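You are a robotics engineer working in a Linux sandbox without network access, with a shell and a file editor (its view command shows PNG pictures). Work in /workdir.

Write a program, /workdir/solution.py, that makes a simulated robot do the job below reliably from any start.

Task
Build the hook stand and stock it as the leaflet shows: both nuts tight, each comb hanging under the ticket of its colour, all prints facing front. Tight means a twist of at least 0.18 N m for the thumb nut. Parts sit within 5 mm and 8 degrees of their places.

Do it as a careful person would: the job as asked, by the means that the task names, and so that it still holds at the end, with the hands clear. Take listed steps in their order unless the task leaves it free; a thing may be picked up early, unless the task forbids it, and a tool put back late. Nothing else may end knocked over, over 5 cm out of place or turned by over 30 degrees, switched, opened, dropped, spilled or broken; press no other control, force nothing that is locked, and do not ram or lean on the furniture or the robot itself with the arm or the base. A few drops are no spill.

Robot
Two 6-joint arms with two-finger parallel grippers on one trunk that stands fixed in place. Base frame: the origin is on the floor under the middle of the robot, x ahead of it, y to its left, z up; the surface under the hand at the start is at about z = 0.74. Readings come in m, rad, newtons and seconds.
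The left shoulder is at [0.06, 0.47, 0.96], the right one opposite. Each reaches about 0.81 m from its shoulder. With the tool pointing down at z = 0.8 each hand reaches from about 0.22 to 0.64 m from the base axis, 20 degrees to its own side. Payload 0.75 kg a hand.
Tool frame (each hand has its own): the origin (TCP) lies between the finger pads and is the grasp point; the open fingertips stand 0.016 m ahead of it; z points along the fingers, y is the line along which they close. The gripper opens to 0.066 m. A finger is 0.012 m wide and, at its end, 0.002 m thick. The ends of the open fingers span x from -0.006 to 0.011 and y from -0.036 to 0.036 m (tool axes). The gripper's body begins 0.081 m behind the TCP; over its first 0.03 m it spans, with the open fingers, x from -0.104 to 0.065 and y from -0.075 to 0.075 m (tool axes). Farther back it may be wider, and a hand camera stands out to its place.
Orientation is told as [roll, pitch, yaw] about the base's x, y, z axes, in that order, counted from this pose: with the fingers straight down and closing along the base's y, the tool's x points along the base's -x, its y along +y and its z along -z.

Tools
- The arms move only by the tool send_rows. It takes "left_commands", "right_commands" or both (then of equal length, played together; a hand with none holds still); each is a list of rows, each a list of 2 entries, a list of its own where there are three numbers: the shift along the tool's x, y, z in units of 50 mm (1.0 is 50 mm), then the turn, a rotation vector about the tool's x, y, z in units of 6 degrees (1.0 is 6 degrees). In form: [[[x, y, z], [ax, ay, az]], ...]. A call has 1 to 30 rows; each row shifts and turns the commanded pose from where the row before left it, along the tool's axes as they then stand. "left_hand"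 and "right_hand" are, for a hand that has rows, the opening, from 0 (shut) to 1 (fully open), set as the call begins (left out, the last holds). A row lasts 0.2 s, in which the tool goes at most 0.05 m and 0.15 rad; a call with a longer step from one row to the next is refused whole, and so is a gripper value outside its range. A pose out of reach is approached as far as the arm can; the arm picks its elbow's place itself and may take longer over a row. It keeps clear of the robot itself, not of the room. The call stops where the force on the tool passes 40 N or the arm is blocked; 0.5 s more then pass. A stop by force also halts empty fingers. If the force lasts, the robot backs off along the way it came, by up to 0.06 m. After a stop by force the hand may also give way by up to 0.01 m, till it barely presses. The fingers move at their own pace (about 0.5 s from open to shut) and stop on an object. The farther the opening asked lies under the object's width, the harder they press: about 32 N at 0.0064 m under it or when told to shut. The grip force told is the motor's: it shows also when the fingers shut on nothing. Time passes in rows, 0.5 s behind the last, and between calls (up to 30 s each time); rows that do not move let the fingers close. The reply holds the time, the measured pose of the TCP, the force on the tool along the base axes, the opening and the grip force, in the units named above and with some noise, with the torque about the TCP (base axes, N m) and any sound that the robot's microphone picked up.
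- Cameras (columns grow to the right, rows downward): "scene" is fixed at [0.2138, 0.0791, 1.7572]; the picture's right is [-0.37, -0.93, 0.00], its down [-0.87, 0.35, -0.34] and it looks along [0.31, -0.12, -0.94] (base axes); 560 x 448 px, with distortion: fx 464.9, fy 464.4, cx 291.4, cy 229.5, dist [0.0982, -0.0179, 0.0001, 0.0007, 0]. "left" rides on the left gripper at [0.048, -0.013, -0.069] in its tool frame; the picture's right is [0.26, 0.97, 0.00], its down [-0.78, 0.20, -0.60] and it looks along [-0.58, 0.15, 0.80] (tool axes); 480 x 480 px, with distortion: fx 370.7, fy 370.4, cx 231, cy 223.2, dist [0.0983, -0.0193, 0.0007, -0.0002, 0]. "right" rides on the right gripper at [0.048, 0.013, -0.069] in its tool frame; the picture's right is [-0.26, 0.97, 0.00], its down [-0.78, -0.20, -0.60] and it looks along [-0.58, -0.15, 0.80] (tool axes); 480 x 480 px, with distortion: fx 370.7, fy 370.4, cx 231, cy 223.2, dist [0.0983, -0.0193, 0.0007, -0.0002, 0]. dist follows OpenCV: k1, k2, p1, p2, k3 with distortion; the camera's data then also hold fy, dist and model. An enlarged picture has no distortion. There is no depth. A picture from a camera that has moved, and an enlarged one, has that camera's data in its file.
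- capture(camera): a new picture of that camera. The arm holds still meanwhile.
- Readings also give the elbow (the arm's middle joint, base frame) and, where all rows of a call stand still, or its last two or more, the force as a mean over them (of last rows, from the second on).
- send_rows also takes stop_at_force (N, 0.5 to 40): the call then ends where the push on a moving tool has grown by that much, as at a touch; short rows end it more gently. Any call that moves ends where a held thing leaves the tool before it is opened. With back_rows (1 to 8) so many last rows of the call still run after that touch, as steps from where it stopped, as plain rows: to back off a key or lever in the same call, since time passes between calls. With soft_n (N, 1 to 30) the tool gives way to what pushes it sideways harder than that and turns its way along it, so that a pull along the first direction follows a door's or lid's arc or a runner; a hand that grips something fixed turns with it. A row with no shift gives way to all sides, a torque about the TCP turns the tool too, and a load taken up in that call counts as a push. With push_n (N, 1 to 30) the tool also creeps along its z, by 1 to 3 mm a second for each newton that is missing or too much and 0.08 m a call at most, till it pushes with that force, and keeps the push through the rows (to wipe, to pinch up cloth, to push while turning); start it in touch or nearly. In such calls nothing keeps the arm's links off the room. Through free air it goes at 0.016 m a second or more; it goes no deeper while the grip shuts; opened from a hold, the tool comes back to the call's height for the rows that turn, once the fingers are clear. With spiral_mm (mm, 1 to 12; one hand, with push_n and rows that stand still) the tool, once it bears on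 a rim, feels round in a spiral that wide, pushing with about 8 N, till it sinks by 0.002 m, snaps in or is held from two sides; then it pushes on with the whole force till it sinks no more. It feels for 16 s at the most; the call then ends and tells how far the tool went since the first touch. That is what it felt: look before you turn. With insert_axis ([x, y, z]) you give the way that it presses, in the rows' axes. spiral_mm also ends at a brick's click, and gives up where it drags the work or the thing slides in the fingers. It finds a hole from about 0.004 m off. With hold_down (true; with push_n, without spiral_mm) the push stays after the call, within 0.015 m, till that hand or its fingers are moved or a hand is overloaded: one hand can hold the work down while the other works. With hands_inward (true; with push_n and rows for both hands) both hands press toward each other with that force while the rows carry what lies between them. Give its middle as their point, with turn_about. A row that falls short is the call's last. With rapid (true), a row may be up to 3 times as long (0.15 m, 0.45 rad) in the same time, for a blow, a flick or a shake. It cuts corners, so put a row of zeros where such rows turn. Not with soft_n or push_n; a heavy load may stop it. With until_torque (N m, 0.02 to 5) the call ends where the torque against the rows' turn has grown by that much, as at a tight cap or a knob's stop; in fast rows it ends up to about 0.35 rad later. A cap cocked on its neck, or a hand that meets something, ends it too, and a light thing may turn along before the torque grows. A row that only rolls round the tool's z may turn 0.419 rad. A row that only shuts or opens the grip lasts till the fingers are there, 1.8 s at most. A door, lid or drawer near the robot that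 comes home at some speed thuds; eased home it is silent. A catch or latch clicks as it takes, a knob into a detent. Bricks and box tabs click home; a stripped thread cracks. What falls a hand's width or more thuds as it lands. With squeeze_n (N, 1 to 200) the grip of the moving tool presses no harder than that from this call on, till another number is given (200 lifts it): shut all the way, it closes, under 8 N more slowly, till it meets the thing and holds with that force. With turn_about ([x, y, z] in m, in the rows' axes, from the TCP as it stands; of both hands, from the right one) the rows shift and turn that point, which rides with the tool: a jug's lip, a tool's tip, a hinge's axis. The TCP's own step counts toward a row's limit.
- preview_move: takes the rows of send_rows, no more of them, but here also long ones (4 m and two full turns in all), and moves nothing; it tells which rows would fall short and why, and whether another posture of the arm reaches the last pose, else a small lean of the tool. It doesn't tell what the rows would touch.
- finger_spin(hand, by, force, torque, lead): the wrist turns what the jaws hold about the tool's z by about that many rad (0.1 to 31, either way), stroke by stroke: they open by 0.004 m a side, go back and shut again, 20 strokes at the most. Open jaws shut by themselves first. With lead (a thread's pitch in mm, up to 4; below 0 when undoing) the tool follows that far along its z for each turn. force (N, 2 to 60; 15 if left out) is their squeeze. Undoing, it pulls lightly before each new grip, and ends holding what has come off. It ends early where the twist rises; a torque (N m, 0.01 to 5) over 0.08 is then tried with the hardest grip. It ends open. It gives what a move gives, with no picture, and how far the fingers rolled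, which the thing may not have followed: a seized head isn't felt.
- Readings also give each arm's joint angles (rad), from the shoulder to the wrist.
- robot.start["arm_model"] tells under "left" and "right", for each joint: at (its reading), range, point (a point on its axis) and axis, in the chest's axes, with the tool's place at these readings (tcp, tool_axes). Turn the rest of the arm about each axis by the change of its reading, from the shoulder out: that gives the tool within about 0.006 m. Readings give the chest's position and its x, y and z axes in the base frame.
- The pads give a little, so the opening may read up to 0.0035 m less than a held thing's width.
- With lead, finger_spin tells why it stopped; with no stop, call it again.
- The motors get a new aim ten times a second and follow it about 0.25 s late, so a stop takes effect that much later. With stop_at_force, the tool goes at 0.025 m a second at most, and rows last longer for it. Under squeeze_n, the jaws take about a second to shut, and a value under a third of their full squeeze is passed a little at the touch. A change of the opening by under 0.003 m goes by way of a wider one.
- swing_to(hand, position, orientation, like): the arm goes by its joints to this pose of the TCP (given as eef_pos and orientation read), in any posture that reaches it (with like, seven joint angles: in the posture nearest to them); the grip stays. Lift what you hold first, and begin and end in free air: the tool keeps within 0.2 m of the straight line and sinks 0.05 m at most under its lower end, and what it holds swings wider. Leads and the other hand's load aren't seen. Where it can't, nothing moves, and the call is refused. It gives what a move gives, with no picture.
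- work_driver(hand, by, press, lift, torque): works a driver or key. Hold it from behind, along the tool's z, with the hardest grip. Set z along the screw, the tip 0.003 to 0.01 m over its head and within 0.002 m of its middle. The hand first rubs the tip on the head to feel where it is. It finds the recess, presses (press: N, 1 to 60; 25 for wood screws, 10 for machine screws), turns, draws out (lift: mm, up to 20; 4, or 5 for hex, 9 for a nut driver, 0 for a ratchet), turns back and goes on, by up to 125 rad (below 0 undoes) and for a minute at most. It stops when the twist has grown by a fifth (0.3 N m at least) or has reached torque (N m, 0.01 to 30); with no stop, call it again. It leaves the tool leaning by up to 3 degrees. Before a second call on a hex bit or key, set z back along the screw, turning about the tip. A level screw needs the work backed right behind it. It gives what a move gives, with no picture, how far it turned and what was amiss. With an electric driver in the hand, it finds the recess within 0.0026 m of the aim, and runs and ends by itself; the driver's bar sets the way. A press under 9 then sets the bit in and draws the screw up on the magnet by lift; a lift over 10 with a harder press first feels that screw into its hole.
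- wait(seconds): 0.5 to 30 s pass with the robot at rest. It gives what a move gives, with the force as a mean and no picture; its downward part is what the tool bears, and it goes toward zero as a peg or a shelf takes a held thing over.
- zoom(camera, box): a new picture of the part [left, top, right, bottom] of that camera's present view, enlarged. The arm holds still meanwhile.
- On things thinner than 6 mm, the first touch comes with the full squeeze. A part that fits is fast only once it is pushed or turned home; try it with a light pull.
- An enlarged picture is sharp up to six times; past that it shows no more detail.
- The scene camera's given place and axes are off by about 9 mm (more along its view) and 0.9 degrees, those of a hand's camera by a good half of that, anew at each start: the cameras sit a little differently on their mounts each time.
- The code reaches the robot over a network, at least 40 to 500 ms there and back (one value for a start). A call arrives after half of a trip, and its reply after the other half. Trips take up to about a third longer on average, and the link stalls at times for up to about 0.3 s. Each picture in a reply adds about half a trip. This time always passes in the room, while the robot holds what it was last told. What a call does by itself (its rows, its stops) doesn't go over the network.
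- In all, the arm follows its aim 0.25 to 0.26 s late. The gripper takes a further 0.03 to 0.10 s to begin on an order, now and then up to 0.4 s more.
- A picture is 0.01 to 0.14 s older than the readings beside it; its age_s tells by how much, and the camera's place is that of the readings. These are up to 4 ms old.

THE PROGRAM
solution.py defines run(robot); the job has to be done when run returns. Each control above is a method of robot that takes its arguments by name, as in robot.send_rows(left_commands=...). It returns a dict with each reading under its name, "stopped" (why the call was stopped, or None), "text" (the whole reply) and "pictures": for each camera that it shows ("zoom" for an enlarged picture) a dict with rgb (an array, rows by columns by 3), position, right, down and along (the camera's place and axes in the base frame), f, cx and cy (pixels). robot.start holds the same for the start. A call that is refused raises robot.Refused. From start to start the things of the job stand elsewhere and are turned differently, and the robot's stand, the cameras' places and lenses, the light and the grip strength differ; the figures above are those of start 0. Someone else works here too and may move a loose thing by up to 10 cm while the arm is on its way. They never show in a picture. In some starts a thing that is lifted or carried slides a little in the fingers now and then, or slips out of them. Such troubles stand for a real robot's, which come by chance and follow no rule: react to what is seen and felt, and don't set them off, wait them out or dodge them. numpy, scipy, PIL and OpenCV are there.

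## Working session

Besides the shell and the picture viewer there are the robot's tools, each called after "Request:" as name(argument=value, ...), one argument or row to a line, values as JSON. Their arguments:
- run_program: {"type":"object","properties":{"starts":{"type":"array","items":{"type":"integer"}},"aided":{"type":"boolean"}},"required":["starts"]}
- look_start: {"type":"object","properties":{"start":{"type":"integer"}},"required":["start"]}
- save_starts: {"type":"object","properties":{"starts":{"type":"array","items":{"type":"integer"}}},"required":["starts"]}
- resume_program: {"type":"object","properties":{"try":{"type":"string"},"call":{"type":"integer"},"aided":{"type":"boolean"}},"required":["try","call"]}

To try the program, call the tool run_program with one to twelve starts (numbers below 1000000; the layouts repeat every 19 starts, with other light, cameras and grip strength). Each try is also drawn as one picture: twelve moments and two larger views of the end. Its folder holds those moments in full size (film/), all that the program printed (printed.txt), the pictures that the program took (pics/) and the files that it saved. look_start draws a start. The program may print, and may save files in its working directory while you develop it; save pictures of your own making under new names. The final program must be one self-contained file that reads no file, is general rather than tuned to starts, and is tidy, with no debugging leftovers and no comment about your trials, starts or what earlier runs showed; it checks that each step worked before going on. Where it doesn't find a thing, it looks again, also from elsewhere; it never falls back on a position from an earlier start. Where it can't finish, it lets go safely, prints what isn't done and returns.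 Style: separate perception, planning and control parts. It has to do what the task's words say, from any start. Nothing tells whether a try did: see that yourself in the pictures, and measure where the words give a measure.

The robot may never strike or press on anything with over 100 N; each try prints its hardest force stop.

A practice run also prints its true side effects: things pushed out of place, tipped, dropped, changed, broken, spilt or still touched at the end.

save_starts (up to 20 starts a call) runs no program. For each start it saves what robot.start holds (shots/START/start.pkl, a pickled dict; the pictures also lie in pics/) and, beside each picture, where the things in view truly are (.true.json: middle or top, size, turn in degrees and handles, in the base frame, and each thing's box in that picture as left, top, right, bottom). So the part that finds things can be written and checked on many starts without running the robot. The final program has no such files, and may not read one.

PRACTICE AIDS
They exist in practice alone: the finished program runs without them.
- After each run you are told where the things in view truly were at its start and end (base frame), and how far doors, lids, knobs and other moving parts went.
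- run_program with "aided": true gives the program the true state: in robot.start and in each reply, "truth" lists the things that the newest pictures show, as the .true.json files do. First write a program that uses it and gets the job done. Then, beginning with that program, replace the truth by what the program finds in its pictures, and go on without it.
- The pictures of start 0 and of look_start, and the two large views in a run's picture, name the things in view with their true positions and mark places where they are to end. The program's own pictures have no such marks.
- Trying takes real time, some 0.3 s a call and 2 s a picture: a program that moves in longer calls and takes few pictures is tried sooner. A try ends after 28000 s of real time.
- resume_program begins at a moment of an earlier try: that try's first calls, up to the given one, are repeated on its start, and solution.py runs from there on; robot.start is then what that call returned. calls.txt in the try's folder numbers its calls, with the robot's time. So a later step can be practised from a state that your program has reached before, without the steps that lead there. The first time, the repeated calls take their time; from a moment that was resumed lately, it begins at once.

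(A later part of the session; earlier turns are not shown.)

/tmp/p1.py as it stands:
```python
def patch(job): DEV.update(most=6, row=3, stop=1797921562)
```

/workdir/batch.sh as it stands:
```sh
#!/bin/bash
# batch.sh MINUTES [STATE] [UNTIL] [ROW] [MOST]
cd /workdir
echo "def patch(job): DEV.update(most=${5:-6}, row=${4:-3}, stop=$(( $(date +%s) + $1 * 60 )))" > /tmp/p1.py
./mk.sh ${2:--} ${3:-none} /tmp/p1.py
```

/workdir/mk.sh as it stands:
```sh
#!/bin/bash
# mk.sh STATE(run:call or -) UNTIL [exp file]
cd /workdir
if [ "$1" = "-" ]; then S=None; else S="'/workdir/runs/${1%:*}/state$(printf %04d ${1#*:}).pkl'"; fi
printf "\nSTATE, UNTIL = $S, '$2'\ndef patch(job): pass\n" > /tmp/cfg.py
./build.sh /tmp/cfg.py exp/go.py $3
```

```bash
cd /workdir; grep -l "spiral" exp/* src_old/* runs/*/log.txt runs/*/printed.txt 2>/dev/null; grep -h "spiral" runs/*/printed.txt runs/*/log.txt 2>/dev/null | cut -c1-420 | head -20; sed -n 150,320p src/f_arm.py
```

```text
exp/spi.py
runs/039_start22/log.txt
[553 868s 469r] send_rows {'push_n': 6, 'spiral_mm': 3} left joints allow a turn about the tool's z of: [3.142, -2.967]|the left tool went since the first touch: [-0.0009, 0.0017, -0.0004]
[569 896s 496r] send_rows {'push_n': 6, 'spiral_mm': 3} left joints allow a turn about the tool's z of: [2.967, -2.967]|the left tool went since the first touch: [0.0089, -0.0078, -0.0116]|stopped in row 1 (left hand): it sank and bears again, or is held from two sides; the commanded pose is now the measured one
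[587 932s 532r] send_rows {'push_n': 6, 'spiral_mm': 3} left joints allow a turn about the tool's z of: [3.142, -2.793]|the left tool went since the first touch: [0.0131, -0.005, -0.011]|stopped in row 1 (left hand): it sank and bears again, or is held from two sides; the commanded pose is now the measured one
[606 965s 562r] send_rows {'push_n': 6, 'spiral_mm': 3} left joints allow a turn about the tool's z of: [3.316, -2.793]|the left tool went since the first touch: [0.0104, -0.0037, -0.0056]|stopped in row 1 (left hand): it sank and bears again, or is held from two sides; the commanded pose is now the measured one
[626 994s 588r] send_rows {'push_n': 6, 'spiral_mm': 4} left joints allow a turn about the tool's z of: [3.491, -2.443]|the left tool went since the first touch: [0.0243, -0.0192, -0.0183]|stopped in row 1 (left hand): it sank and bears again, or is held from two sides; the commanded pose is now the measured one
[647 1035s 626r] send_rows {'push_n': 4, 'spiral_mm': 4} left joints allow a turn about the tool's z of: [4.014, -2.094]|the left tool went since the first touch: [0.0024, -0.001, -0.0007]
[664 1055s 645r] send_rows {'push_n': 6, 'spiral_mm': 2} left joints allow a turn about the tool's z of: [4.189, -1.92]|the left tool went since the first touch: [0.0033, -0.0017, -0.0048]|stopped in row 1 (left hand): it sank and bears again, or is held from two sides; the commanded pose is now the measured one
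[681 1078s 666r] send_rows {'push_n': 10, 'spiral_mm': 2} left joints allow a turn about the tool's z of: [4.363, -1.745]|the left tool went since the first touch: [0.0187, -0.0124, -0.0096]|stopped in row 1 (left hand): it sank and bears again, or is held from two sides; the commanded pose is now the measured one
        self.told_mount = inv(self.links.tool(self.joints)) @ camera_pose(robot.start["pictures"][side])
        self.camera = Frame(f"{side} camera", self.told_mount, self.hand)

    @property
    def body(self):
        return self.limbs + [self.hand] + self.fingers

    @property
    def lead(self):
        return self.sense * self.links.slack(self.joints)

    def strain(self, T):
        return self.links.strain(self.calibration.true_joints(T))

    @contextlib.contextmanager
    def imagined(self, T):
        """Lets the arm's frames stand for a while as if the open hand were at this pose."""
        real = self.joints, self.width
        self.joints, self.width = self.calibration.joints_for(T), self.FULL_WIDTH
        self.place_frames()
        try:
            yield
        finally:
            self.joints, self.width = real
            self.place_frames()

    def read(self, reply):
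        """Takes the joint angles from a reply, made finer by the tool's pose that it tells."""
        roll, pitch, yaw = reply[f"{self.side}_orientation"]
        told = pose(reply[f"{self.side}_eef_pos"], about_z(yaw) @ about_y(pitch) @ rot([roll, 0, 0]) @ about_y(np.pi))
        self.width, self.reply = reply[f"{self.side}_width"], reply
        self.match(np.array(reply[f"{self.side}_joint angles"])[self.links.used] * self.links.signs, told, 8.0)

    def read_picture(self, picture):
        """Joints creep while they wait; a picture tells where they have got to."""
        self.match(self.joints, camera_pose(picture) @ inv(self.told_mount), 2.0)

    def match(self, joints, told, weight):
        weights = np.repeat([weight, 1.0], 3)
        jacobian = self.links.jacobian(joints) * weights[:, None]
        error = twist_between(self.links.tool(joints), told) * weights
        self.joints = joints + np.linalg.solve(jacobian.T @ jacobian + 0.003 * weight * np.eye(6), jacobian.T @ error)
        self.place_frames()

    def place_frames(self):
        self.limbs[0].local, self.limbs[1].local, self.hand.local = self.calibration.chain(self.joints)
        for finger, sign in zip(self.fingers, (1, -1)):
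            finger.local = pose((0, sign * self.width / 2, 0))

    def rows_to(self, aim, pace=1.0):
        """Rows that take the motors' command straight to these joint angles."""
        poses = [self.links.tool(joints) for joints in np.linspace(self.command, aim, 9)]
        shift, turn = np.max([gap_between(a, b) for a, b in zip(poses, poses[1:])], 0) * 8
        count = int(max(shift / 0.044, turn / 0.135) / pace) + 1
        poses = [self.links.tool(joints) for joints in np.linspace(self.command, aim, count + 1)]
        self.command = np.array(aim)
        steps = [inv(a) @ b for a, b in zip(poses, poses[1:])]
        return [[(step[:3, 3] / 0.05).tolist(), (rotvec(step[:3, :3]) / (6 * DEG)).tolist()] for step in steps]

    def send(self, rows, width=None, **options):
        if width is not None:
            options[f"{self.side}_hand"] = float(np.clip(width / self.FULL_WIDTH, 0, 1))
        for first in range(0, len(rows), 30):
            self.read(self.robot.send_rows(**{f"{self.side}_commands": rows[first:first + 30]}, **options))
            if self.reply["stopped"]:
                self.forget_command()
                raise Trouble(f"the {self.side} arm was stopped: {self.reply['stopped']}")

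    def forget_command(self):
        self.command, self.sense, self.lag, self.lag_variance = self.joints.copy(), np.zeros(6), np.zeros(6), 1e-4

    def learn_lag(self, turned):
        """A joint that has turned shows its lag, give or take its stickiness; one that has not only bounds it."""
        behind, slack, way = self.command - self.joints, self.links.slack(self.joints), np.linalg.norm(turned)
        sense = np.where(np.abs(self.sense) == 1, self.sense, np.sign(turned))
        shown = np.where(np.abs(turned) > 1.5e-3, behind - sense * slack, np.clip(self.lag, behind - slack, behind + slack))
        variance = self.lag_variance + 0.0006 ** 2 + (0.02 * way) ** 2
        gain = variance / (variance + 0.0025 ** 2 + (0.015 * way) ** 2)
        self.lag, self.lag_variance = self.lag + gain * (shown - self.lag), (1 - gain) * variance

    def set_width(self, width, **options):
        self.send([self.STILL], width, **options)
        self.lag_variance += 0.002 ** 2

    def shut(self, squeeze=200):
        self.set_width(0.0, squeeze_n=squeeze)

    def roll(self, goal, step=0.41, **options):
        """Turns the last joint alone to this angle; tells whether a rise in the torque ended that early."""
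        angle = goal - self.command[5]
        count = int(abs(angle) / step) + 1
        rows = [[[0.0, 0.0, 0.0], [0.0, 0.0, angle / count / (6 * DEG)]]] * count
        self.command[5], self.sense[5] = goal, np.sign(angle)
        try:
            self.send(rows, **options)
        except Trouble:
            if "torque" not in self.reply["stopped"]:
                raise
        return bool(self.reply["stopped"])

    def lead_for(self, joints, change):
        """The lead for a change that ends at this posture; a joint that is to stand still is given less of it."""
        self.sense = np.where(np.abs(change) > 1e-3, np.sign(change), self.sense / 2)
        return self.sense * self.links.slack(joints)

    def follow(self, path, pace=1.0, width=None):
        """Goes through these postures; joints that turn back first take up their slack."""
        rows, start, last, lead = [], self.joints, self.joints, self.lead
        for joints in path:
            before, lead = lead, self.lead_for(joints, joints - last)
            if np.abs(lead - before).max() > 0.01 and np.abs(joints - last).max() > 0.01:
                rows += self.rows_to(last + self.lag + self.sense * self.links.slack(last))
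            self.lag = self.lag * np.exp(-np.sum((joints - last) ** 2))
            rows += self.rows_to(joints + self.lag + lead, pace)
            last = joints
        self.send(rows + [self.STILL] * (len(rows) > 4), width)
        self.learn_lag(self.joints - start)

    def line(self, *poses):
        """Postures along straight lines from the hand's place through these poses."""
        path, last = [], self.hand.world
        for T in poses:
            twist = twist_between(last, T)
            count = int(max(np.linalg.norm(twist[:3]) / 0.02, np.linalg.norm(twist[3:]) / 0.1)) + 1
            path += [self.calibration.joints_for(twisted(last, twist * k / count)) for k in range(1, count + 1)]
            last = T
        path = np.array(path)
        if self.links.strain(path).max() > 1.5 or np.abs(np.diff([self.joints, *path], axis=0)).max() > 0.8:
            raise Trouble(f"the {self.side} arm cannot go straight there")
        return path

    def step_to(self, T, point=PINCH, lean=0.5 * DEG):
        """A short move that puts a point of the hand right and leaves a slight lean as it is; gives the miss."""
        now, aim = self.hand.world, apply(T, point)
        turn = twist_between(now, T)[3:]
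        rotation = rot(turn * (np.linalg.norm(turn) > lean)) @ now[:3, :3]
        self.follow(self.line(pose(aim - rotation @ point, rotation)), 0.5)
        return aim - apply(self.hand.world, point)

    def creep(self, poses, point=PINCH, lean=0.5 * DEG):
        """Steps through these poses, and gives up if the hand is held back."""
        lag, shortfalls = self.lag, 0
        for T in poses:
            way = unit(apply(T, point) - apply(self.hand.world, point))
            miss = self.step_to(T, point, lean)
            shortfalls = shortfalls + 1 if miss @ way > 5 * MM else 0
            if shortfalls > 1 or np.linalg.norm(miss) > 15 * MM:
                self.ease(lag)
                raise Trouble(f"something is in the way of the {self.side} hand")

    def ease(self, lag):
        """Takes back the push that has built up since the command had this lag."""
        self.lag, self.sense = lag, self.sense / 2
        self.send(self.rows_to(self.joints + self.lead + lag))


def steer(aims):
    """Sends each arm's command toward its pose in one call; what the arms fall short by is left as a pull."""
    rows = {}
    for arm, T in aims.items():
        joints = arm.calibration.joints_for(T)
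        lead = arm.lead_for(joints, joints - (arm.command - arm.lead - arm.lag))
        rows[arm] = arm.rows_to(joints + lead + arm.lag, 0.15)
    count = max(map(len, rows.values()))
    reply = arm.robot.send_rows(**{f"{arm.side}_commands": own + [arm.STILL] * (count - len(own))
                                   for arm, own in rows.items()})
    for arm in aims:
        arm.read(reply)
        if reply["stopped"]:
            arm.forget_command()
    return not reply["stopped"]
```

```bash
cd /workdir; ./batch.sh 58 - none 12 30
```

```text
(no output)
```

Request:
run_program(
  starts=[113,129,118,111],
  aided=true,
)

```text
start 113: the program ran to its end; ended at 1973 s after 1245 calls; force stops 0; side effects: none; picture: runs/049_start113/film.png
truly, at the start (base frame, m): hook stand base middle [0.541, 0.051, 0.762], turned -84.0 degrees; upright middle [0.605, 0.295, 0.829], turned -90.0 degrees; upright middle [0.605, 0.355, 0.829], turned -90.0 degrees; dotted back panel middle [0.47, 0.43, 0.812], turned 0.0 degrees; hook bar middle [0.408, 0.047, 0.751], turned -85.0 degrees; display hook middle [0.384, -0.183, 0.779], turned -90.0 degrees; green comb middle [0.597, -0.285, 0.801], turned -90.0 degrees; green ticket middle [0.415, 0.29, 0.766], turned -90.0 degrees; display hook middle [0.384, -0.235, 0.779], turned -90.0 degrees; pink comb middle [0.517, -0.205, 0.801], turned -90.0 degrees; pink ticket middle [0.495, 0.29, 0.766], turned -90.0 degrees; display hook middle [0.384, -0.287, 0.779], turned -90.0 degrees; orange comb middle [0.597, -0.205, 0.801], turned -90.0 degrees; orange ticket middle [0.415, 0.36, 0.766], turned -90.0 degrees; display hook middle [0.384, -0.339, 0.779], turned -90.0 degrees; purple comb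 middle [0.517, -0.285, 0.801], turned -90.0 degrees
truly, at the end (base frame, m): hook stand base middle [0.39, 0.026, 0.762], turned -90.0 degrees; upright middle [0.432, 0.176, 0.837], turned 179.0 degrees; upright middle [0.432, -0.124, 0.837], turned -91.0 degrees; dotted back panel middle [0.435, 0.026, 0.82], turned -90.0 degrees; hook bar middle [0.433, 0.027, 0.9], turned -90.0 degrees; display hook middle [0.397, -0.008, 0.902], turned -90.0 degrees; green comb middle [0.38, 0.128, 0.854], turned -90.0 degrees; green ticket middle [0.431, 0.127, 0.933], turned -90.0 degrees; display hook middle [0.397, 0.128, 0.902], turned -90.0 degrees; pink comb middle [0.384, 0.062, 0.854], turned -90.0 degrees; pink ticket middle [0.432, 0.061, 0.933], turned -90.0 degrees; display hook middle [0.397, -0.076, 0.902], turned -90.0 degrees; orange comb middle [0.384, -0.008, 0.854], turned -90.0 degrees; orange ticket middle [0.431, -0.009, 0.933], turned -90.0 degrees; display hook middle [0.397, 0.061, 0.902], turned -90.0 degrees; purple comb middle [0.384, -0.076, 0.854], turned -90.0 degrees
[317 438s 497r] TROUBLE Trouble('there is no free way for the right arm') ['deliver:2658', 'insert:2544', 'travel:2350', 'go:2345']
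[320 447s 508r] TROUBLE Trouble('there is no free way for the right arm') ['deliver:2658', 'insert:2544', 'travel:2350', 'go:2345']
The stand is built and stocked.
TRUE base [0.39, 0.026, 0.762] -90.0 upright: 42,150,97 y269 t0; 42,-150,97 y-1 t0 | panel: 45,0,80 y0 t3 | bar: 43,1,160 y0 t0 | hook: 7,102,162 y0 t2; 7,35,162 y0 t2; 7,-34,162 y0 t2; 7,-102,162 y0 t2 | comb: g-10,102,114 y0 t2; p-6,36,114 y0 t3; o-6,-34,114 y0 t3; p-6,-102,114 y0 t2 | ticket: g41,101,193 y0 t5; p42,35,193 y0 t3; o41,-35,193 y0 t7
real 2142 cpu 569

start 129: the program ran to its end; ended at 2195 s after 1432 calls; force stops 0; side effects: none; picture: runs/049_start129/film.png
truly, at the start (base frame, m): hook stand base middle [0.594, -0.056, 0.762], turned -85.0 degrees; upright middle [0.655, 0.195, 0.829], turned -90.0 degrees; upright middle [0.655, 0.255, 0.829], turned -90.0 degrees; dotted back panel middle [0.52, 0.33, 0.812], turned 0.0 degrees; hook bar middle [0.458, -0.063, 0.751], turned -91.0 degrees; display hook middle [0.434, -0.283, 0.779], turned -90.0 degrees; green comb middle [0.647, -0.385, 0.801], turned -90.0 degrees; green ticket middle [0.465, 0.19, 0.766], turned -90.0 degrees; display hook middle [0.434, -0.335, 0.779], turned -90.0 degrees; pink comb middle [0.567, -0.305, 0.801], turned -90.0 degrees; pink ticket middle [0.545, 0.19, 0.766], turned -90.0 degrees; display hook middle [0.434, -0.387, 0.779], turned -90.0 degrees; orange comb middle [0.647, -0.305, 0.801], turned -90.0 degrees; orange ticket middle [0.465, 0.26, 0.766], turned -90.0 degrees; display hook middle [0.421, -0.518, 0.754], turned 75.0 degrees; purple comb middle [0.567, -0.385, 0.801], turned -90.0 degrees
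truly, at the end (base frame, m): hook stand base middle [0.384, -0.035, 0.762], turned -91.0 degrees; upright middle [0.429, 0.114, 0.837], turned 179.0 degrees; upright middle [0.425, -0.186, 0.837], turned 178.0 degrees; dotted back panel middle [0.427, -0.036, 0.82], turned -91.0 degrees; hook bar middle [0.428, -0.036, 0.9], turned -91.0 degrees; display hook middle [0.391, -0.069, 0.902], turned -91.0 degrees; green comb middle [0.377, 0.066, 0.854], turned -91.0 degrees; green ticket middle [0.427, 0.065, 0.933], turned -91.0 degrees; display hook middle [0.392, -0.002, 0.902], turned -91.0 degrees; pink comb middle [0.376, -0.002, 0.854], turned -91.0 degrees; pink ticket middle [0.426, -0.002, 0.933], turned -91.0 degrees; display hook middle [0.392, 0.065, 0.902], turned -91.0 degrees; orange comb middle [0.377, -0.069, 0.854], turned -91.0 degrees; orange ticket middle [0.425, -0.07, 0.933], turned -91.0 degrees; display hook middle [0.391, -0.137, 0.902], turned -91.0 degrees; purple comb middle [0.377, -0.137, 0.854], turned -92.0 degrees
[136 230s 279r] TROUBLE Trouble('something is in the way of the left hand') ['pick:2430', 'grip:2385', 'approach:2378', 'creep:2298']
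[640 920s 984r] TROUBLE Trouble('the nut binds before it is down') ['carry:2836', 'carry:2675', 'deliver:2661', 'tighten:2601']
The stand is built and stocked.
TRUE base [0.384, -0.035, 0.762] -91.0 upright: 42,150,97 y-90 t0; 44,-150,97 y269 t0 | panel: 43,-0,80 y0 t0 | bar: 44,-0,160 y0 t0 | hook: 6,100,162 y0 t2; 7,33,162 y0 t2; 8,-34,162 y0 t2; 9,-102,162 y0 t2 | comb: g-9,101,114 y0 t2; p-9,33,114 y0 t2; o-6,-34,114 y0 t2; p-5,-102,114 y-1 t2 | ticket: g41,101,193 y0 t5; p41,34,193 y0 t7; o42,-34,193 y0 t4
real 2415 cpu 690

start 118: the program ran to its end; ended at 2755 s after 1507 calls; force stops 0; side effects: none; picture: runs/049_start118/film.png
truly, at the start (base frame, m): hook stand base middle [0.534, 0.041, 0.762], turned -87.0 degrees; upright middle [0.555, 0.295, 0.829], turned -90.0 degrees; upright middle [0.555, 0.355, 0.829], turned -90.0 degrees; dotted back panel middle [0.42, 0.43, 0.812], turned 0.0 degrees; hook bar middle [0.389, 0.047, 0.751], turned 89.0 degrees; display hook middle [0.334, -0.183, 0.779], turned -90.0 degrees; green comb middle [0.547, -0.285, 0.801], turned -90.0 degrees; green ticket middle [0.365, 0.29, 0.766], turned -90.0 degrees; display hook middle [0.334, -0.235, 0.779], turned -90.0 degrees; pink comb middle [0.467, -0.205, 0.801], turned -90.0 degrees; pink ticket middle [0.445, 0.29, 0.766], turned -90.0 degrees; display hook middle [0.334, -0.287, 0.779], turned -90.0 degrees; orange comb middle [0.547, -0.205, 0.801], turned -90.0 degrees; orange ticket middle [0.365, 0.36, 0.766], turned -90.0 degrees; display hook middle [0.334, -0.339, 0.779], turned -90.0 degrees; purple comb middle [0.467, -0.285, 0.801], turned -90.0 degrees
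truly, at the end (base frame, m): hook stand base middle [0.382, 0.026, 0.762], turned -90.0 degrees; upright middle [0.424, 0.176, 0.837], turned 180.0 degrees; upright middle [0.425, -0.124, 0.837], turned -90.0 degrees; dotted back panel middle [0.428, 0.025, 0.82], turned -90.0 degrees; hook bar middle [0.424, 0.026, 0.9], turned 90.0 degrees; display hook middle [0.388, -0.077, 0.902], turned -90.0 degrees; green comb middle [0.371, 0.127, 0.854], turned -89.0 degrees; green ticket middle [0.423, 0.127, 0.933], turned -90.0 degrees; display hook middle [0.388, 0.127, 0.902], turned -90.0 degrees; pink comb middle [0.373, 0.059, 0.854], turned -90.0 degrees; pink ticket middle [0.422, 0.059, 0.933], turned -90.0 degrees; display hook middle [0.388, 0.059, 0.902], turned -90.0 degrees; orange comb middle [0.372, -0.008, 0.854], turned -90.0 degrees; orange ticket middle [0.422, -0.008, 0.933], turned -90.0 degrees; display hook middle [0.388, -0.008, 0.902], turned -90.0 degrees; purple comb middle [0.373, -0.077, 0.854], turned -91.0 degrees
[1379 2431s 2591r] TROUBLE Trouble('no sign can be brought to its place') ['work:2913', 'stepping:3202', 'advance:2892', 'fill:2859']
[1395 2481s 2625r] TROUBLE Trouble('no sign can be brought to its place') ['work:2913', 'stepping:3202', 'advance:2892', 'fill:2859']
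[1408 2514s 2653r] TROUBLE Trouble('no sign can be brought to its place') ['work:2913', 'stepping:3202', 'advance:2892', 'fill:2859']
[1421 2548s 2681r] TROUBLE Trouble('no sign can be brought to its place') ['work:2913', 'stepping:3202', 'advance:2892', 'fill:2859']
[1434 2582s 2709r] TROUBLE Trouble('no sign can be brought to its place') ['work:2913', 'stepping:3202', 'advance:2892', 'fill:2859']
[1447 2614s 2738r] TROUBLE Trouble('no sign can be brought to its place') ['work:2913', 'stepping:3202', 'advance:2892', 'fill:2859']
[1460 2648s 2766r] TROUBLE Trouble('no sign can be brought to its place') ['work:2913', 'stepping:3202', 'advance:2892', 'fill:2859']
[1474 2682s 2794r] TROUBLE Trouble('no sign can be brought to its place') ['work:2913', 'stepping:3202', 'advance:2892', 'fill:2859']
[1487 2715s 2823r] TROUBLE Trouble('no sign can be brought to its place') ['work:2913', 'stepping:3202', 'advance:2892', 'fill:2859']
[1500 2749s 2851r] TROUBLE Trouble('no sign can be brought to its place') ['work:2913', 'stepping:3202', 'advance:2892', 'fill:2859']
Not in place: sign.
TRUE base [0.382, 0.026, 0.762] -90.0 upright: 42,150,97 y-90 t0; 43,-150,97 y0 t0 | panel: 46,-1,80 y0 t3 | bar: 42,0,160 y180 t0 | hook: 6,101,162 y0 t2; 6,33,162 y0 t2; 6,-34,162 y0 t2; 6,-103,162 y0 t2 | comb: g-11,101,114 y1 t2; p-9,33,114 y0 t2; o-10,-34,114 y0 t3; p-9,-103,114 y-1 t3 | ticket: g41,101,193 y0 t3; p40,33,193 y0 t7; o40,-34,193 y0 t7
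real 2858 cpu 761

start 111: the program ran to its end; ended at 774 s after 541 calls; force stops 0; side effects: none; picture: runs/049_start111/film.png
truly, at the start (base frame, m): hook stand base middle [0.591, -0.103, 0.762], turned -92.0 degrees; upright middle [0.605, 0.145, 0.829], turned -90.0 degrees; upright middle [0.605, 0.205, 0.829], turned -90.0 degrees; dotted back panel middle [0.47, 0.28, 0.812], turned 0.0 degrees; hook bar middle [0.425, -0.099, 0.751], turned -92.0 degrees; display hook middle [0.384, -0.333, 0.779], turned -90.0 degrees; green comb middle [0.597, -0.435, 0.801], turned -90.0 degrees; green ticket middle [0.415, 0.14, 0.766], turned -90.0 degrees; display hook middle [0.384, -0.385, 0.779], turned -90.0 degrees; pink comb middle [0.517, -0.355, 0.801], turned -90.0 degrees; pink ticket middle [0.495, 0.14, 0.766], turned -90.0 degrees; display hook middle [0.405, -0.442, 0.774], turned 77.0 degrees; orange comb middle [0.597, -0.355, 0.801], turned -90.0 degrees; orange ticket middle [0.415, 0.21, 0.766], turned -90.0 degrees; display hook middle [0.384, -0.489, 0.779], turned -90.0 degrees; purple comb middle [0.517, -0.435, 0.801], turned -90.0 degrees
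truly, at the end (base frame, m): hook stand base middle [0.401, -0.086, 0.762], turned -90.0 degrees; upright middle [0.444, 0.064, 0.837], turned -179.0 degrees; upright middle [0.443, -0.236, 0.837], turned -90.0 degrees; dotted back panel middle [0.429, -0.086, 0.772], turned -84.0 degrees; hook bar middle [0.495, -0.558, 0.751], turned 0.0 degrees; display hook middle [0.384, -0.333, 0.779], turned -90.0 degrees; green comb middle [0.597, -0.435, 0.801], turned -90.0 degrees; green ticket middle [0.415, 0.14, 0.766], turned -90.0 degrees; display hook middle [0.384, -0.385, 0.779], turned -90.0 degrees; pink comb middle [0.517, -0.355, 0.801], turned -90.0 degrees; pink ticket middle [0.495, 0.14, 0.766], turned -90.0 degrees; display hook middle [0.405, -0.442, 0.774], turned 77.0 degrees; orange comb middle [0.597, -0.355, 0.801], turned -90.0 degrees; orange ticket middle [0.415, 0.21, 0.766], turned -90.0 degrees; display hook middle [0.384, -0.489, 0.779], turned -90.0 degrees; purple comb middle [0.517, -0.435, 0.801], turned -90.0 degrees
[450 608s 709r] TROUBLE Missing('the panel is not where it should be') ['carry:2675', 'deliver:2663', 'release:2638', 'check:2647']
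[469 645s 746r] TROUBLE Missing('the base is not where it should be') ['advance:2882', 'look_round:2756', 'review:2789', 'sight:1257']
[486 674s 773r] TROUBLE Missing('the base is not where it should be') ['advance:2882', 'look_round:2756', 'review:2789', 'sight:1257']
[516 751s 844r] TROUBLE Trouble('no panel can be brought to its place') ['work:2913', 'stepping:3202', 'advance:2892', 'fill:2859']
[519 751s 850r] TROUBLE Missing('the base is not where it should be') ['stepping:3202', 'advance:2882', 'look_round:2746', 'follow_base:2740']
[522 751s 858r] TROUBLE Missing('the base is not where it should be') ['stepping:3202', 'advance:2882', 'look_round:2746', 'follow_base:2740']
[525 751s 864r] TROUBLE Missing('the base is not where it should be') ['stepping:3202', 'advance:2882', 'look_round:2746', 'follow_base:2740']
[528 751s 872r] TROUBLE Missing('the base is not where it should be') ['stepping:3202', 'advance:2882', 'look_round:2746', 'follow_base:2740']
[531 751s 879r] TROUBLE Missing('the base is not where it should be') ['stepping:3202', 'advance:2882', 'look_round:2746', 'follow_base:2740']
[534 751s 886r] TROUBLE Missing('the base is not where it should be') ['stepping:3202', 'advance:2882', 'look_round:2746', 'follow_base:2740']
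Not in place: panel, bar, nut, nut, hook, hook, hook, hook, comb, comb, comb, comb, ticket, ticket, ticket, ticket, sign.
TRUE base [0.401, -0.086, 0.762] -90.0 upright: 43,150,97 y-89 t0; 42,-150,97 y0 t0 | panel: 28,0,32 y6 t102 | bar: 94,-472,11 y90 t0 | hook: -17,-247,39 y0 t0; -17,-299,39 y0 t0; 4,-356,34 y167 t25; -17,-403,39 y0 t0 | comb: o196,-269,61 y0 t2; p116,-269,61 y0 t2; g196,-349,61 y0 t2; p116,-349,61 y0 t2 | ticket: o14,296,26 y0 t0; g14,226,26 y0 t0; p94,226,26 y0 t0
real 891 cpu 245
```

```bash
cd /workdir; awk '/CARRY panel/{c++} c==1' runs/049_start111/log.txt | awk '/TROUBLE/{print; exit} {print}' | grep -v "  path" | cut -c1-330 | sed 's/lag.*F/F/' | tail -95
```

```text
[377 536s 609r]  look64 x1.0 141_zoom:0.72/94 142_zoom:0.70/524 143_zoom:0.83/295 144_zoom:0.79/438 145_right:0.77/402 146_left:0.71/374 | panel:0.76/547 base:0.72/925 | left hand [ 0.1  0.6  0.7  0.1 -0.   0.2]; right hand [-1.  -0.8 -0.   0.1 -0.1 -0. ]; panel [-0.   0.5 -0.2 -0.3 -0.3  0. ]; base [ 0.4 -0.1 -0.6  0.2  0.2  0.
[377 536s 609r]   watch: s 74.0 off [-3.9 -3.1 -5.7 -5.  -3.1 -3.7] turn 0.5 spread [1.  0.7 1.1 0.4 0.8 0.3]
[378 542s 611r]   truth dotted back panel [435. -82. 854.] -90.0 1 moved 33
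[378 542s 611r]    step err [ 1.9  4.7 -3.6] 0.6d F [-15.8  17.   -2.3] s 45.5 off [-0.5  4.8 -2.   0.2  4.8 -4.8]
[379 543s 612r]   truth dotted back panel [442. -85. 855.] -90.0 0 moved 8
[379 543s 612r]    step err [-1.6  1.9 -1.3] 0.5d F [-15.7  15.6  -1.5] s 36.3 off [-1.3  1.9  0.9 -1.9  2.  -0.9]
[380 544s 612r]   truth dotted back panel [442. -87. 846.] -90.0 1 moved 9
[380 544s 613r]    step err [-1.5 -1.1 -3.9] 0.6d F [-3.8  5.4  1.5] s 26.8 off [-1.8 -1.1  0.  -1.1 -1.1 -0.2]
[381 545s 613r]   truth dotted back panel [444. -88. 846.] -90.0 1 moved 2
[381 545s 613r]    step err [ 0.5 -3.2  0.5] 0.6d F [ 18.7 -20.5  -1.6] s 26.8 off [ 0.5 -3.2 -1.4  0.4 -3.2  1.2]
[382 546s 614r]   truth dotted back panel [441. -85. 839.] -90.0 0 moved 8
[382 546s 614r]    step err [-2.1  1.7 -2.8] 0.4d F [ 5.6 -5.7 -3.4] s 20.3 off [-1.6  1.7  0.6 -2.7  1.7 -0.5]
[383 547s 614r]   truth dotted back panel [444. -86. 840.] -90.0 0 moved 3
[383 547s 614r]    step err [0.8 0.5 0. ] 0.3d F [-10.2  11.7   0.3] s 21.3 off [ 0.3  0.5 -0.1  1.3  0.5 -0.2]
[388 547s 621r]  look65 x1.0 147_zoom:0.61/297 148_zoom:0.69/524 149_zoom:0.78/497 150_zoom:0.75/430 151_left:0.71/414 | panel:0.82/472 base:0.63/1083 | left hand [-0.3  1.  -0.7 -0.1 -0.   0. ]; right hand [-0.2  0.2 -0.4  0.1  0.1 -0. ]; panel [ 0.   0.2  0.5 -0.   0.2  0. ]; base [-0.3  0.1 -0.2  0.1  0.  -0. ] 2.5s
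[388 547s 621r]   watch: s 20.8 off [-0.1  0.3  0.2  1.3  0.2 -0.1] turn 0.4 spread [0.8 0.7 1.  0.4 0.7 0.3]
[389 551s 622r]   truth dotted back panel [442. -87. 839.] -90.0 0 moved 2
[389 551s 622r]    step err [-1.4 -0.4 -1. ] 0.4d F [-16.9  17.2  -1.2] s 18.8 off [-0.8 -0.4 -0.3 -1.8 -0.4  0.4]
[390 552s 623r]   truth dotted back panel [442. -87. 837.] -90.0 0 moved 2
[390 552s 623r]    step err [-0.3  0.4 -1.1] 0.2d F [ 7.6 -8.5  2. ] s 16.8 off [-0.9  0.3  0.3 -0.4  0.3 -0.3]
[391 553s 624r]   truth dotted back panel [443. -87. 852.] -90.0 0 moved 15
[391 553s 624r]    step err [ 0.2 -0.6 -0.2] 0.2d F [-2.5  2.3 -7.6] s 31.5 off [ 0.3 -0.6 -0.1 -0.1 -0.5 -0.1]
[392 554s 624r]   truth dotted back panel [442. -86. 843.] -90.0 1 moved 9
[392 554s 624r]    step err [-1.1  1.5 -3. ] 0.7d F [-13.5  14.2  -1.4] s 23.0 off [-1.5  1.4  1.  -0.8  1.4 -0.8]
[393 555s 625r]   truth dotted back panel [444. -88. 844.] -90.0 0 moved 3
[393 555s 625r]    step err [ 1.1 -1.7  0.7] 0.2d F [ 20.3 -21.1  -1.3] s 23.8 off [ 0.7 -1.7 -0.3  1.4 -1.7  0.5]
[394 556s 625r]   truth dotted back panel [443. -87. 842.] -90.0 0 moved 2
[394 556s 625r]    step err [-0.4 -0.5  0.8] 0.1d F [ 15.6 -15.9  -1.1] s 22.0 off [-0.5 -0.5 -0.3 -0.4 -0.5  0.1]
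[395 557s 626r]   truth dotted back panel [442. -88. 837.] -90.0 0 moved 5
[395 557s 626r]    step err [-1.2 -0.8 -1.6] 0.2d F [ 5.6 -5.5  3.2] s 17.5 off [-1.3 -0.9 -0.3 -1.3 -0.9  0.1]
[396 558s 627r]    step err [-1.4 -1.6  2.5] 0.2d F [-16.4  18.   -1.5] s 17.0 off [-0.9 -1.6  0.  -1.8 -1.6 -0.1]
[397 559s 628r]   truth dotted back panel [444. -88. 836.] -91.0 1 moved 2
[397 559s 628r]    step err [ 2.1 -1.9  4.9] 0.6d F [2.4 0.5 7.3] s 16.0 off [ 1.6 -1.9 -1.3  2.6 -1.9  1.2]
[398 560s 628r]    step err [0.8 0.5 2.8] 0.2d F [-0.6  4.4  6.9] s 15.8 off [ 2.1 -1.6 -1.5  3.8 -1.7  1.5]
[399 560s 629r]   truth dotted back panel [446. -87. 834.] -90.0 3 moved 3
[399 560s 629r]    step err [2.8 0.6 4.6] 0.8d F [ 7.6 -3.6 10.6] s 14.3 off [ 3.3 -2.3 -2.8  7.3 -2.3  3. ]
[400 561s 630r]    step err [0.4 0.2 2.9] 0.2d F [3.6 2.4 8.9] s 14.3 off [ 3.1 -2.  -2.8  7.9 -2.1  2.8]
[401 562s 631r]   truth dotted back panel [448. -87. 834.] -90.0 4 moved 2
[401 562s 631r]    step err [1.6 0.2 5.2] 0.6d F [ 6.2 -0.3 11.7] s 13.5 off [ 3.4 -2.5 -3.6 10.3 -2.5  3.5]
[402 563s 632r]   truth dotted back panel [449. -86. 832.] -90.0 6 moved 2
[402 563s 632r]    step err [3.1 1.4 6.9] 0.9d F [ 6.3  1.  13.1] s 11.5 off [ 4.3 -2.1 -4.7 14.6 -2.   4.5]
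[403 564s 633r]   truth dotted back panel [451. -86. 831.] -90.0 7 moved 2
[403 564s 633r]    step err [2.6 0.1 8.6] 0.8d F [ 3.1  4.3 13.5] s 11.0 off [ 5.7 -3.4 -5.9 18.1 -3.1  6.1]
[404 565s 633r]    step err [0.3 0.1 5.9] 0.1d F [-4.3  9.5 13.4] s 11.0 off [ 5.9 -3.6 -6.3 18.6 -3.3  6.3]
[405 566s 634r]    step err [ 2.6 -0.2  8.3] 0.9d F [ 5.9  1.8 17.9] s 10.5 off [ 7.3 -5.3 -7.9 22.6 -4.8  7.8]
[406 566s 635r]   truth dotted back panel [453. -86. 831.] -90.0 8 moved 2
[411 566s 644r]  look66 x1.0 152_zoom:0.66/331 153_zoom:0.77/542 154_zoom:0.75/437 155_zoom:0.73/401 156_left:0.67/421 | panel:0.77/390 base:0.71/1075 | left hand [ 0.9  0.8  1.5  0.2  0.1 -0.3]; right hand [ 0.3 -0.1 -0.   0.   0.   0. ]; panel [  2.3 -14.7  -1.1   7.1   1.2  -2. ]; base [ 0.1 -0.  -0.1  0.1  0.1  0. ] 3.1s
[411 566s 644r]   watch: s 12.0 off [-0.7 -2.9 -5.7  1.1 -2.7  5.8] turn 7.9 spread [1.  0.8 2.9 0.6 0.7 0.3]
[412 572s 647r]   truth dotted back panel [444. -90. 838.] -88.0 6 moved 12
[412 572s 647r]    step err [-4.8 -3.5 -1.3] 0.7d F [ 14.5 -16.    0.2] s 17.8 off [-3.3 -3.5 -0.7 -6.3 -3.4  0.6]
[413 573s 648r]   truth dotted back panel [449. -84. 841.] -87.0 6 moved 8
[413 573s 648r]    step err [ 0.3  3.7 -5.5] 0.8d F [-1.9  0.4 -6.9] s 20.5 off [ 1.4  3.7  1.3 -0.7  3.7 -1.4]
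[419 573s 657r]  look67 x1.0 157_zoom:0.61/172 158_zoom:0.65/525 159_zoom:0.64/484 160_zoom:0.71/424 161_right:0.68/405 162_left:0.63/381 | panel:0.48/559 base:0.69/1224 | left hand [ 0.  -0.2 -0.5 -0.2 -0.1  0. ]; right hand [ 0.2 -0.2 -0.2  0.   0.  -0. ]; panel [-4.6 -1.   0.3  0.5 -0.9 -0.2]; base [ 0.   0.  -0.1  0.   0.1 -
[419 573s 661r]  look68 x3.5 157_zoom:0.63/166 158_zoom:0.67/526 159_zoom:0.64/484 160_zoom:0.71/423 161_right:0.69/406 162_left:0.62/376 | panel:0.50/563 | left hand [ 0.2  0.3 -0.2 -0.  -0.  -0. ]; right hand [ 0.1 -0.1 -0.1  0.   0.   0. ]; panel [-4.9 -1.9 -0.3  0.4 -0.4 -0.7]; base [ 0.   0.  -0.1  0.   0.  -0. ] 3.9s
[419 573s 661r]   watch: s 23.8 off [ 0.9 -0.9 -1.2 -2.7 -0.8  1.4] turn 1.0 spread [1.8 0.8 1.7 0.5 0.8 0.5]
[420 583s 665r]   truth dotted back panel [449. -86. 841.] -87.0 7 moved 2
[420 583s 665r]    step err [-0.1 -2.5  1.5] 0.5d F [-4.3  5.8  1.5] s 22.5 off [ 0.4 -2.6 -0.6 -0.8 -2.6  0.8]
[425 583s 672r]  look69 x1.0 163_zoom:0.63/141 164_zoom:0.68/532 165_zoom:0.65/478 166_zoom:0.70/431 167_left:0.55/339 | panel:0.44/481 base:0.70/938 | left hand [-0.1  0.4 -0.2 -0.  -0.   0. ]; right hand [ 0.2 -0.1  0.   0.   0.1  0. ]; panel [-1.4 -0.8 -1.7  0.3  0.2 -0.2]; base [ 0.   0.  -0.1  0.  -0.   0. ] 2.7s
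[425 583s 676r]  look70 x3.5 163_zoom:0.62/144 164_zoom:0.68/532 165_zoom:0.64/478 166_zoom:0.71/431 167_left:0.56/317 | panel:0.44/472 | left hand [-0.   0.  -0.8 -0.1  0.1  0. ]; right hand [ 0.  -0.1 -0.   0.   0.   0. ]; panel [-1.7 -0.5 -2.3  0.7  0.3 -0.4]; base [ 0.   0.  -0.1  0.  -0.   0. ] 2.9s
[425 583s 676r]   watch: s 23.8 off [-1.5 -3.2 -0.8 -2.6 -3.2  0.7] turn 0.5 spread [1.9 0.9 1.8 0.5 0.9 0.5]
[426 591s 679r]   truth dotted back panel [450. -83. 837.] -86.0 7 moved 5
[426 591s 679r]    step err [-0.4  1.  -3.2] 0.4d F [ 16.6 -18.8  -3.2] s 19.5 off [-1.1  1.   0.5  0.4  1.  -0.3]
[427 592s 680r]   truth dotted back panel [450. -83. 835.] -87.0 7 moved 2
[427 592s 680r]    step err [-0.9  0.8 -1.1] 0.3d F [-8.3  8.9  3.5] s 17.5 off [-1.   1.   0.5 -0.9  1.  -0.6]
[428 593s 681r]   truth dotted back panel [451. -84. 847.] -87.0 7 moved 12
[428 593s 681r]    step err [-0.2 -0.2 -1.8] 0.5d F [ 1.4 -0.8 -6.1] s 29.8 off [-0.2  0.   1.  -0.7  0.1 -1. ]
[429 594s 682r]   truth dotted back panel [452. -83. 845.] -86.0 8 moved 2
[429 594s 682r]    step err [1.4 0.7 1.1] 0.5d F [ 15.2 -17.5  -1.1] s 27.3 off [ 0.6  0.7  0.7  2.1  0.7 -0.8]
[430 595s 682r]   truth dotted back panel [450. -84. 839.] -86.0 7 moved 6
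[430 595s 682r]    step err [-1.1 -0.7 -1.7] 0.3d F [ 1.9 -0.7  3.7] s 21.5 off [-1.5 -0.7 -0.2 -0.8 -0.7 -0. ]
[431 596s 683r]    step err [ 0.4 -0.7 -0.4] 0.2d F [  9.8 -12.4  -4.6] s 20.8 off [ 0.5 -0.9 -0.2 -0.1 -0.9  0.1]
[432 597s 684r]   truth dotted back panel [450. -84. 836.] -87.0 7 moved 3
[432 597s 684r]    step err [-0.9  0.1  0.5] 0.2d F [ 12.2 -15.   -0.6] s 18.3 off [-0.4 -0.1 -0.1 -1.4 -0.1  0.1]
[433 598s 685r]   truth dotted back panel [450. -85. 833.] -87.0 8 moved 3
[433 598s 685r]    step err [ 0.3 -1.   0.8] 0.4d F [ 3.9 -4.1  3.3] s 16.0 off [ 0.2 -1.  -0.7 -0.  -1.   0.7]
[434 599s 685r]   truth dotted back panel [451. -84. 830.] -87.0 8 moved 3
[434 599s 685r]    step err [ 0.1  0.3 -0.8] 0.2d F [ 2.6 -1.4  3.6] s 12.3 off [ 0.3 -0.3 -0.4 -0.2 -0.3  0.3]
[435 600s 686r]   truth dotted back panel [451. -84. 821.] -87.0 8 moved 9
[435 600s 686r]    step err [ 0.7 -0.3  0.3] 0.3d F [ 3.1 -2.6  3.9] s 3.5 off [ 1.7 -0.4 -0.1  1.  -0.4  0.1]
[436 601s 687r]    step err [ 0.4 -0.8  2.4] 0.3d F [ 2.7 -2.7  5. ] s 3.0 off [ 2.  -1.7 -0.8  1.8 -1.7  0.7]
[437 601s 687r]   truth dotted back panel [452. -86. 820.] -87.0 8 moved 2
[437 601s 687r]    step err [ 0.3 -0.4  5.1] 0.3d F [0.  1.5 5.3] s 2.0 off [ 2.1 -2.6 -1.2  2.6 -2.6  1.5]
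[438 602s 688r]    step err [-0.2 -0.4  2.6] 0.2d F [ 3.3 -2.9  8.2] s 1.8 off [ 2.3 -3.2 -1.6  2.1 -3.2  1.6]
[439 603s 689r]   truth dotted back panel [453. -87. 819.] -87.0 8 moved 2
[439 603s 689r]    step err [ 0.4 -0.9  6. ] 0.2d F [-4.5  6.7  8.4] s 1.8 off [ 2.7 -4.5 -2.1  2.4 -4.5  2.1]
[440 604s 689r]   truth dotted back panel [454. -89. 819.] -87.0 8 moved 2
[440 604s 689r]    step err [ 1.1 -2.4  9. ] 0.9d F [-2.2  3.8 10.8] s 1.8 off [ 4.6 -8.4 -3.8  4.4 -8.3  3.9]
[442 606s 691r]   truth dotted back panel [449. -90. 819.] -87.0 12 moved 5
[442 606s 691r]   width 21.0 -> 21.1 force 0.1
[443 608s 692r]   truth dotted back panel [425. -85. 771.] -85.0 102 moved 54
[444 608s 693r]   truth dotted back panel [429. -86. 772.] -84.0 102 moved 4
[450 608s 700r]  look71 x1.0 168_zoom:0.02/356 169_zoom:0.48/146 170_zoom:0.34/471 171_left:0.60/425 172_zoom:0.01/220 173_zoom:0.39/406 174_zoom:0.39/346 | panel:0.08/432 | left hand [-0.2 -0.1 -0.4 -0.1 -0.  -0. ]; right hand [-0.3  0.2  0.3 -0.  -0.  -0. ] 3.6s
[450 608s 705r]  look72 x3.5 168_zoom:0.02/380 169_zoom:0.47/147 170_zoom:0.26/509 171_left:0.50/461 172_zoom:0.02/274 173_zoom:0.38/434 174_zoom:0.30/381 | panel:0.23/559 | left hand [ 0.1  0.1 -0.2 -0.   0.   0. ] 3.6s
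[450 608s 709r]  look73 x3.5 168_zoom:0.01/370 169_zoom:0.46/152 170_zoom:0.26/502 171_left:0.52/429 172_zoom:0.02/269 173_zoom:0.39/437 174_zoom:0.35/303 | panel:0.24/446 | left hand [-0.   0.1 -0.1 -0.  -0.   0. ] 3.9s
[450 608s 709r] TROUBLE Missing('the panel is not where it should be') ['carry:2675', 'deliver:2663', 'release:2638', 'check:2647']
```

```bash
cd /workdir; ls runs/049_start118/state13* | tr '\n' ' '; grep -n "CARRY sign" runs/04[5-9]*/log.txt | cut -c1-260; grep -n "sign" runs/049_start118/log.txt | head -8 | cut -c1-200;  grep -n "Kind(\|Site(" src/b_parts.py | cut -c1-200
```

```text
runs/049_start118/state1379.pkl runs/049_start118/state1395.pkl runs/045_start112/log.txt:1273:[1153 1735s 1775r] CARRY sign left cost 0.68 width 4 open [22. 22.] from [362.4 282.3 746.   -1.2   0. ] to [323.2  -1.7 757.2  -1.4  17.6] depth 6 z [  0.   0. -10.] [ 3.  -0.1 -9.5] xz 0.0 strain 0.00 0.00
runs/045_start120/log.txt:1357:[1243 1786s 1827r] CARRY sign left cost 0.76 width 4 open [22. 22.] from [283.8 264.5 746.   -0.2   0. ] to [319.8  -0.8 757.6   0.1  17.3] depth 6 z [  0.  -0. -10.] [ 3.  -0.  -9.5] xz -0.0 strain 0.05 0.00
runs/045_start137/log.txt:1309:[1169 1822s 1794r] CARRY sign left cost 0.75 width 4 open [22. 22.] from [293.5 316.2 746.   -0.1   0. ] to [320.   16.7 757.2  -0.2  17.4] depth 6 z [  0.   0. -10.] [ 3.  -0.  -9.5] xz 0.0 strain 0.16 0.00
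runs/046_start137/log.txt:137:[150 230s 257r] CARRY sign left cost 0.18 width 4 open [22. 22.] from [293.5 316.2 746.   -0.1   0. ] to [319.7  16.8 757.6  -0.2  17. ] depth 6 z [ 0.   1.7 -9.8] [ 2.9  1.7 -9.4] xz 0.2 strain 0.00 0.00
runs/046_start28/log.txt:172:[204 340s 382r] CARRY sign left cost 0.18 width 4 open [22. 22.] from [284.4 335.7 746.    0.2   0. ] to [318.5  37.2 757.5  -0.   17.1] depth 6 z [-0.   1.7 -9.8] [ 2.9  1.7 -9.4] xz 0.2 strain 0.00 0.00
runs/046_start28/log.txt:240:[289 441s 501r] CARRY sign left cost 0.18 width 4 open [22. 22.] from [315.4  34.9 753.3  -6.1   8.3] to [318.6  36.7 757.3  -0.5  16.9] depth 6 z [-1.5 -1.2 -9.8] [ 2.8 -1.8 -9.4] xz -0.1 strain 0.00 0.01
runs/046_start28/log.txt:318:[395 589s 663r] CARRY sign left cost 0.21 width 4 open [22. 22.] from [317.9  32.1 757.8  -0.    5.6] to [318.4  36.5 757.4   0.   16.8] depth 6 z [-0.5  0.9 -9.9] [ 2.8  1.7 -9.4] xz 0.1 strain 0.01 0.00
runs/047_start106/log.txt:1285:[1140 1838s 1924r] CARRY sign left cost 0.69 width 4 open [22. 22.] from [331.1 277.9 746.   -1.4   0. ] to [330.    1.7 757.   -0.5  17.4] depth 6 z [ -0.   0. -10.] [ 3.  -0.  -9.5] xz 0.0 strain 0.00 0.00
runs/047_start108/log.txt:1510:[1442 2168s 2277r] CARRY sign left cost 0.62 width 4 open [22. 22.] from [333.7 327.7 746.   -1.1   0. ] to [319.1  29.3 757.1  -1.1  17.5] depth 6 z [ -0.   0. -10.] [ 3.  -0.1 -9.5] xz -0.0 strain 0.00 0.00
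runs/047_start116/log.txt:1274:[1105 1704s 1870r] CARRY sign left cost 1.79 width 4 open [22. 22.] from [371.7 272.5 746.    0.4   0. ] to [318.1  -0.4 757.    0.2  17.6] depth 6 z [ 0.  -1.7 -9.8] [ 3.  -1.7 -9.4] xz -0.2 strain 0.00 0.00
runs/049_start113/log.txt:1321:[1162 1837s 2006r] CARRY sign left cost 0.85 width 4 open [22. 22.] from [327.3 324.4 746.   -0.3   0. ] to [318.8  25.1 757.2  -0.4  17.5] depth 6 z [ -0.   0. -10.] [ 3.  -0.  -9.5] xz 0.0 strain 0.00 0.00
runs/049_start118/log.txt:1320:[1197 2170s 2268r] CARRY sign left cost 1.00 width 4 open [22. 22.] from [280.2 306.  746.    0.2   0. ] to [316.8   6.9 757.3   0.1  17.2] depth 6 z [  0.  -0. -10.] [ 3.  -0.  -9.6] xz -0.0 strain 0.18 0.00
runs/049_start129/log.txt:1521:[1345 2037s 2270r] CARRY sign left cost 2.60 width 4 open [22. 22.] from [391.5 220.1 746.   -1.2   0. ] to [324.4 -38.9 756.5  -2.   17.8] depth 6 z [-0.  -1.7 -9.8] [ 3.  -1.9 -9.4] xz -0.2 strain 0.00 0.00
1319:[1197 2170s 2268r]  route sign 1.0 1.1s
1320:[1197 2170s 2268r] CARRY sign left cost 1.00 width 4 open [22. 22.] from [280.2 306.  746.    0.2   0. ] to [316.8   6.9 757.3   0.1  17.2] depth 6 z [  0.  -0. -10.] [ 3.  -0.  -9.6] xz -0.0 str
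1322:[1200 2184s 2275r]  look174 x1.0 357_left:0.70/520 | sign:0.96/85 | left hand [-0.2 -1.2  0.5  0.   0.1  0.1]; sign [-0.1  0.2  0.   0.2 -0.4  0.1]; base [ 0.2 -1.3  0.1 -0.   0.  -0.1] 0.5s
1325:[1204 2189s 2278r]  look175 x1.0 358_left:0.71/436 | sign:0.81/109 | left hand [ 0.1  0.5  0.1 -0.1  0.2 -0. ]; sign [ 0.2  0.   0.   0.2  0.1 -0. ]; base [ 0.2 -1.5  0.1  0.1  0.   0.2] 0.5s
1333:[1219 2212s 2306r]  look176 x1.0 359_zoom:0.44/538 360_zoom:0.43/573 361_zoom:0.64/692 362_zoom:0.61/394 363_right:0.59/839 364_left:0.58/449 | sign:0.64/641 base:0.51/1463 | left hand [-1.1  0.1
1340:[1229 2226s 2320r]  look177 x1.0 365_zoom:0.45/531 366_zoom:0.45/572 367_zoom:0.66/686 368_zoom:0.60/398 369_left:0.48/477 | sign:0.75/567 base:0.44/1250 | left hand [ 0.1  0.1 -0.2  0.  -0.1  0.
1349:[1242 2240s 2339r]  look178 x1.0 370_zoom:0.44/506 371_zoom:0.46/557 372_zoom:0.58/542 373_zoom:0.53/387 374_left:0.44/463 | sign:0.65/432 base:0.46/1158 | left hand [-0.2  0.1 -0.2  0.1  0.   0.
1353:[1250 2248s 2355r]  look179 x1.0 375_zoom:0.45/537 376_zoom:0.45/562 377_zoom:0.61/723 378_zoom:0.54/429 379_right:0.50/838 380_left:0.50/484 | sign:0.73/634 base:0.45/1500 | left hand [ 0.1  0.1
152:    "base": Kind([Site((POST_X, y, 22), X, 11.7, 0.0) for y in (-115, -60, 0, 60, 115)]
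153:                 + [Site((POST_X, y, 24.5), about_y(lean * DEG) @ X, 15, 1.5) for y in (-115, -60, 60, 115)
155:                 + [Site((SLOT_X, y, 21), X, 12.6, 0.2) for y in (-45, 0, 45)]
156:                 + [Site((POST_X, y, z), axis, 28.5, cost) for y in (POST_Y, -POST_Y)
159:    "upright": Kind([Site((0, 0, z), axis, 20, cost) for z, cost in ((122, 0.0), (100, 0.1)) for axis in (X, Y)],
161:    "panel": Kind([Site((0, y, 118), X, 3, 0.0) for y in (-50, -25, 0, 25, 50)], [(0, 131, 0), (0, -131, 0)], 1, 1.0),
162:    "bar": Kind([Site((0, y, 12), X, 19.8, 0.0) for y in (-34, 0, 34)], [(0, POST_Y, 0), (0, -POST_Y, 0)], 2, 1.5),
163:    "nut": Kind([Site((0, 0, 11.5), about_z(k * 45 * DEG) @ X, 27.5, 0.0) for k in range(4)], [(0, 0, 0)], 8, 0.0),
164:    "hook": Kind([Site((0, 0, -2), X, 26.8, 0.0), Site((0, 0, 9.5), Y, 27.6, 0.1)]
165:                 + [Site((0, y, -4), X, 26.8, 0.2) for y in (8, -8)], [(0, 14, -12), (0, -14, -12)], 1, 0.1),
166:    "comb": Kind([Site((0, y, 101), X, 2.3, 0.0) for y in (-15, 15)] + [Site((0, 0, 101), Y, 52, 0.6)],
168:    "ticket": Kind([Site((0, 0, 31), X, 2.8, 0.0), Site((0, 0, 32), Y, 46, 0.5)], [(0, 10, 0), (0, -10, 0)], 1, 0.0),
169:    "sign": Kind([Site((0, y, 30), X, 4, abs(y) / 60) for y in range(-44, 45, 8)], [(0, 60, 0), (0, -60, 0)], 1, 0.2),
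```

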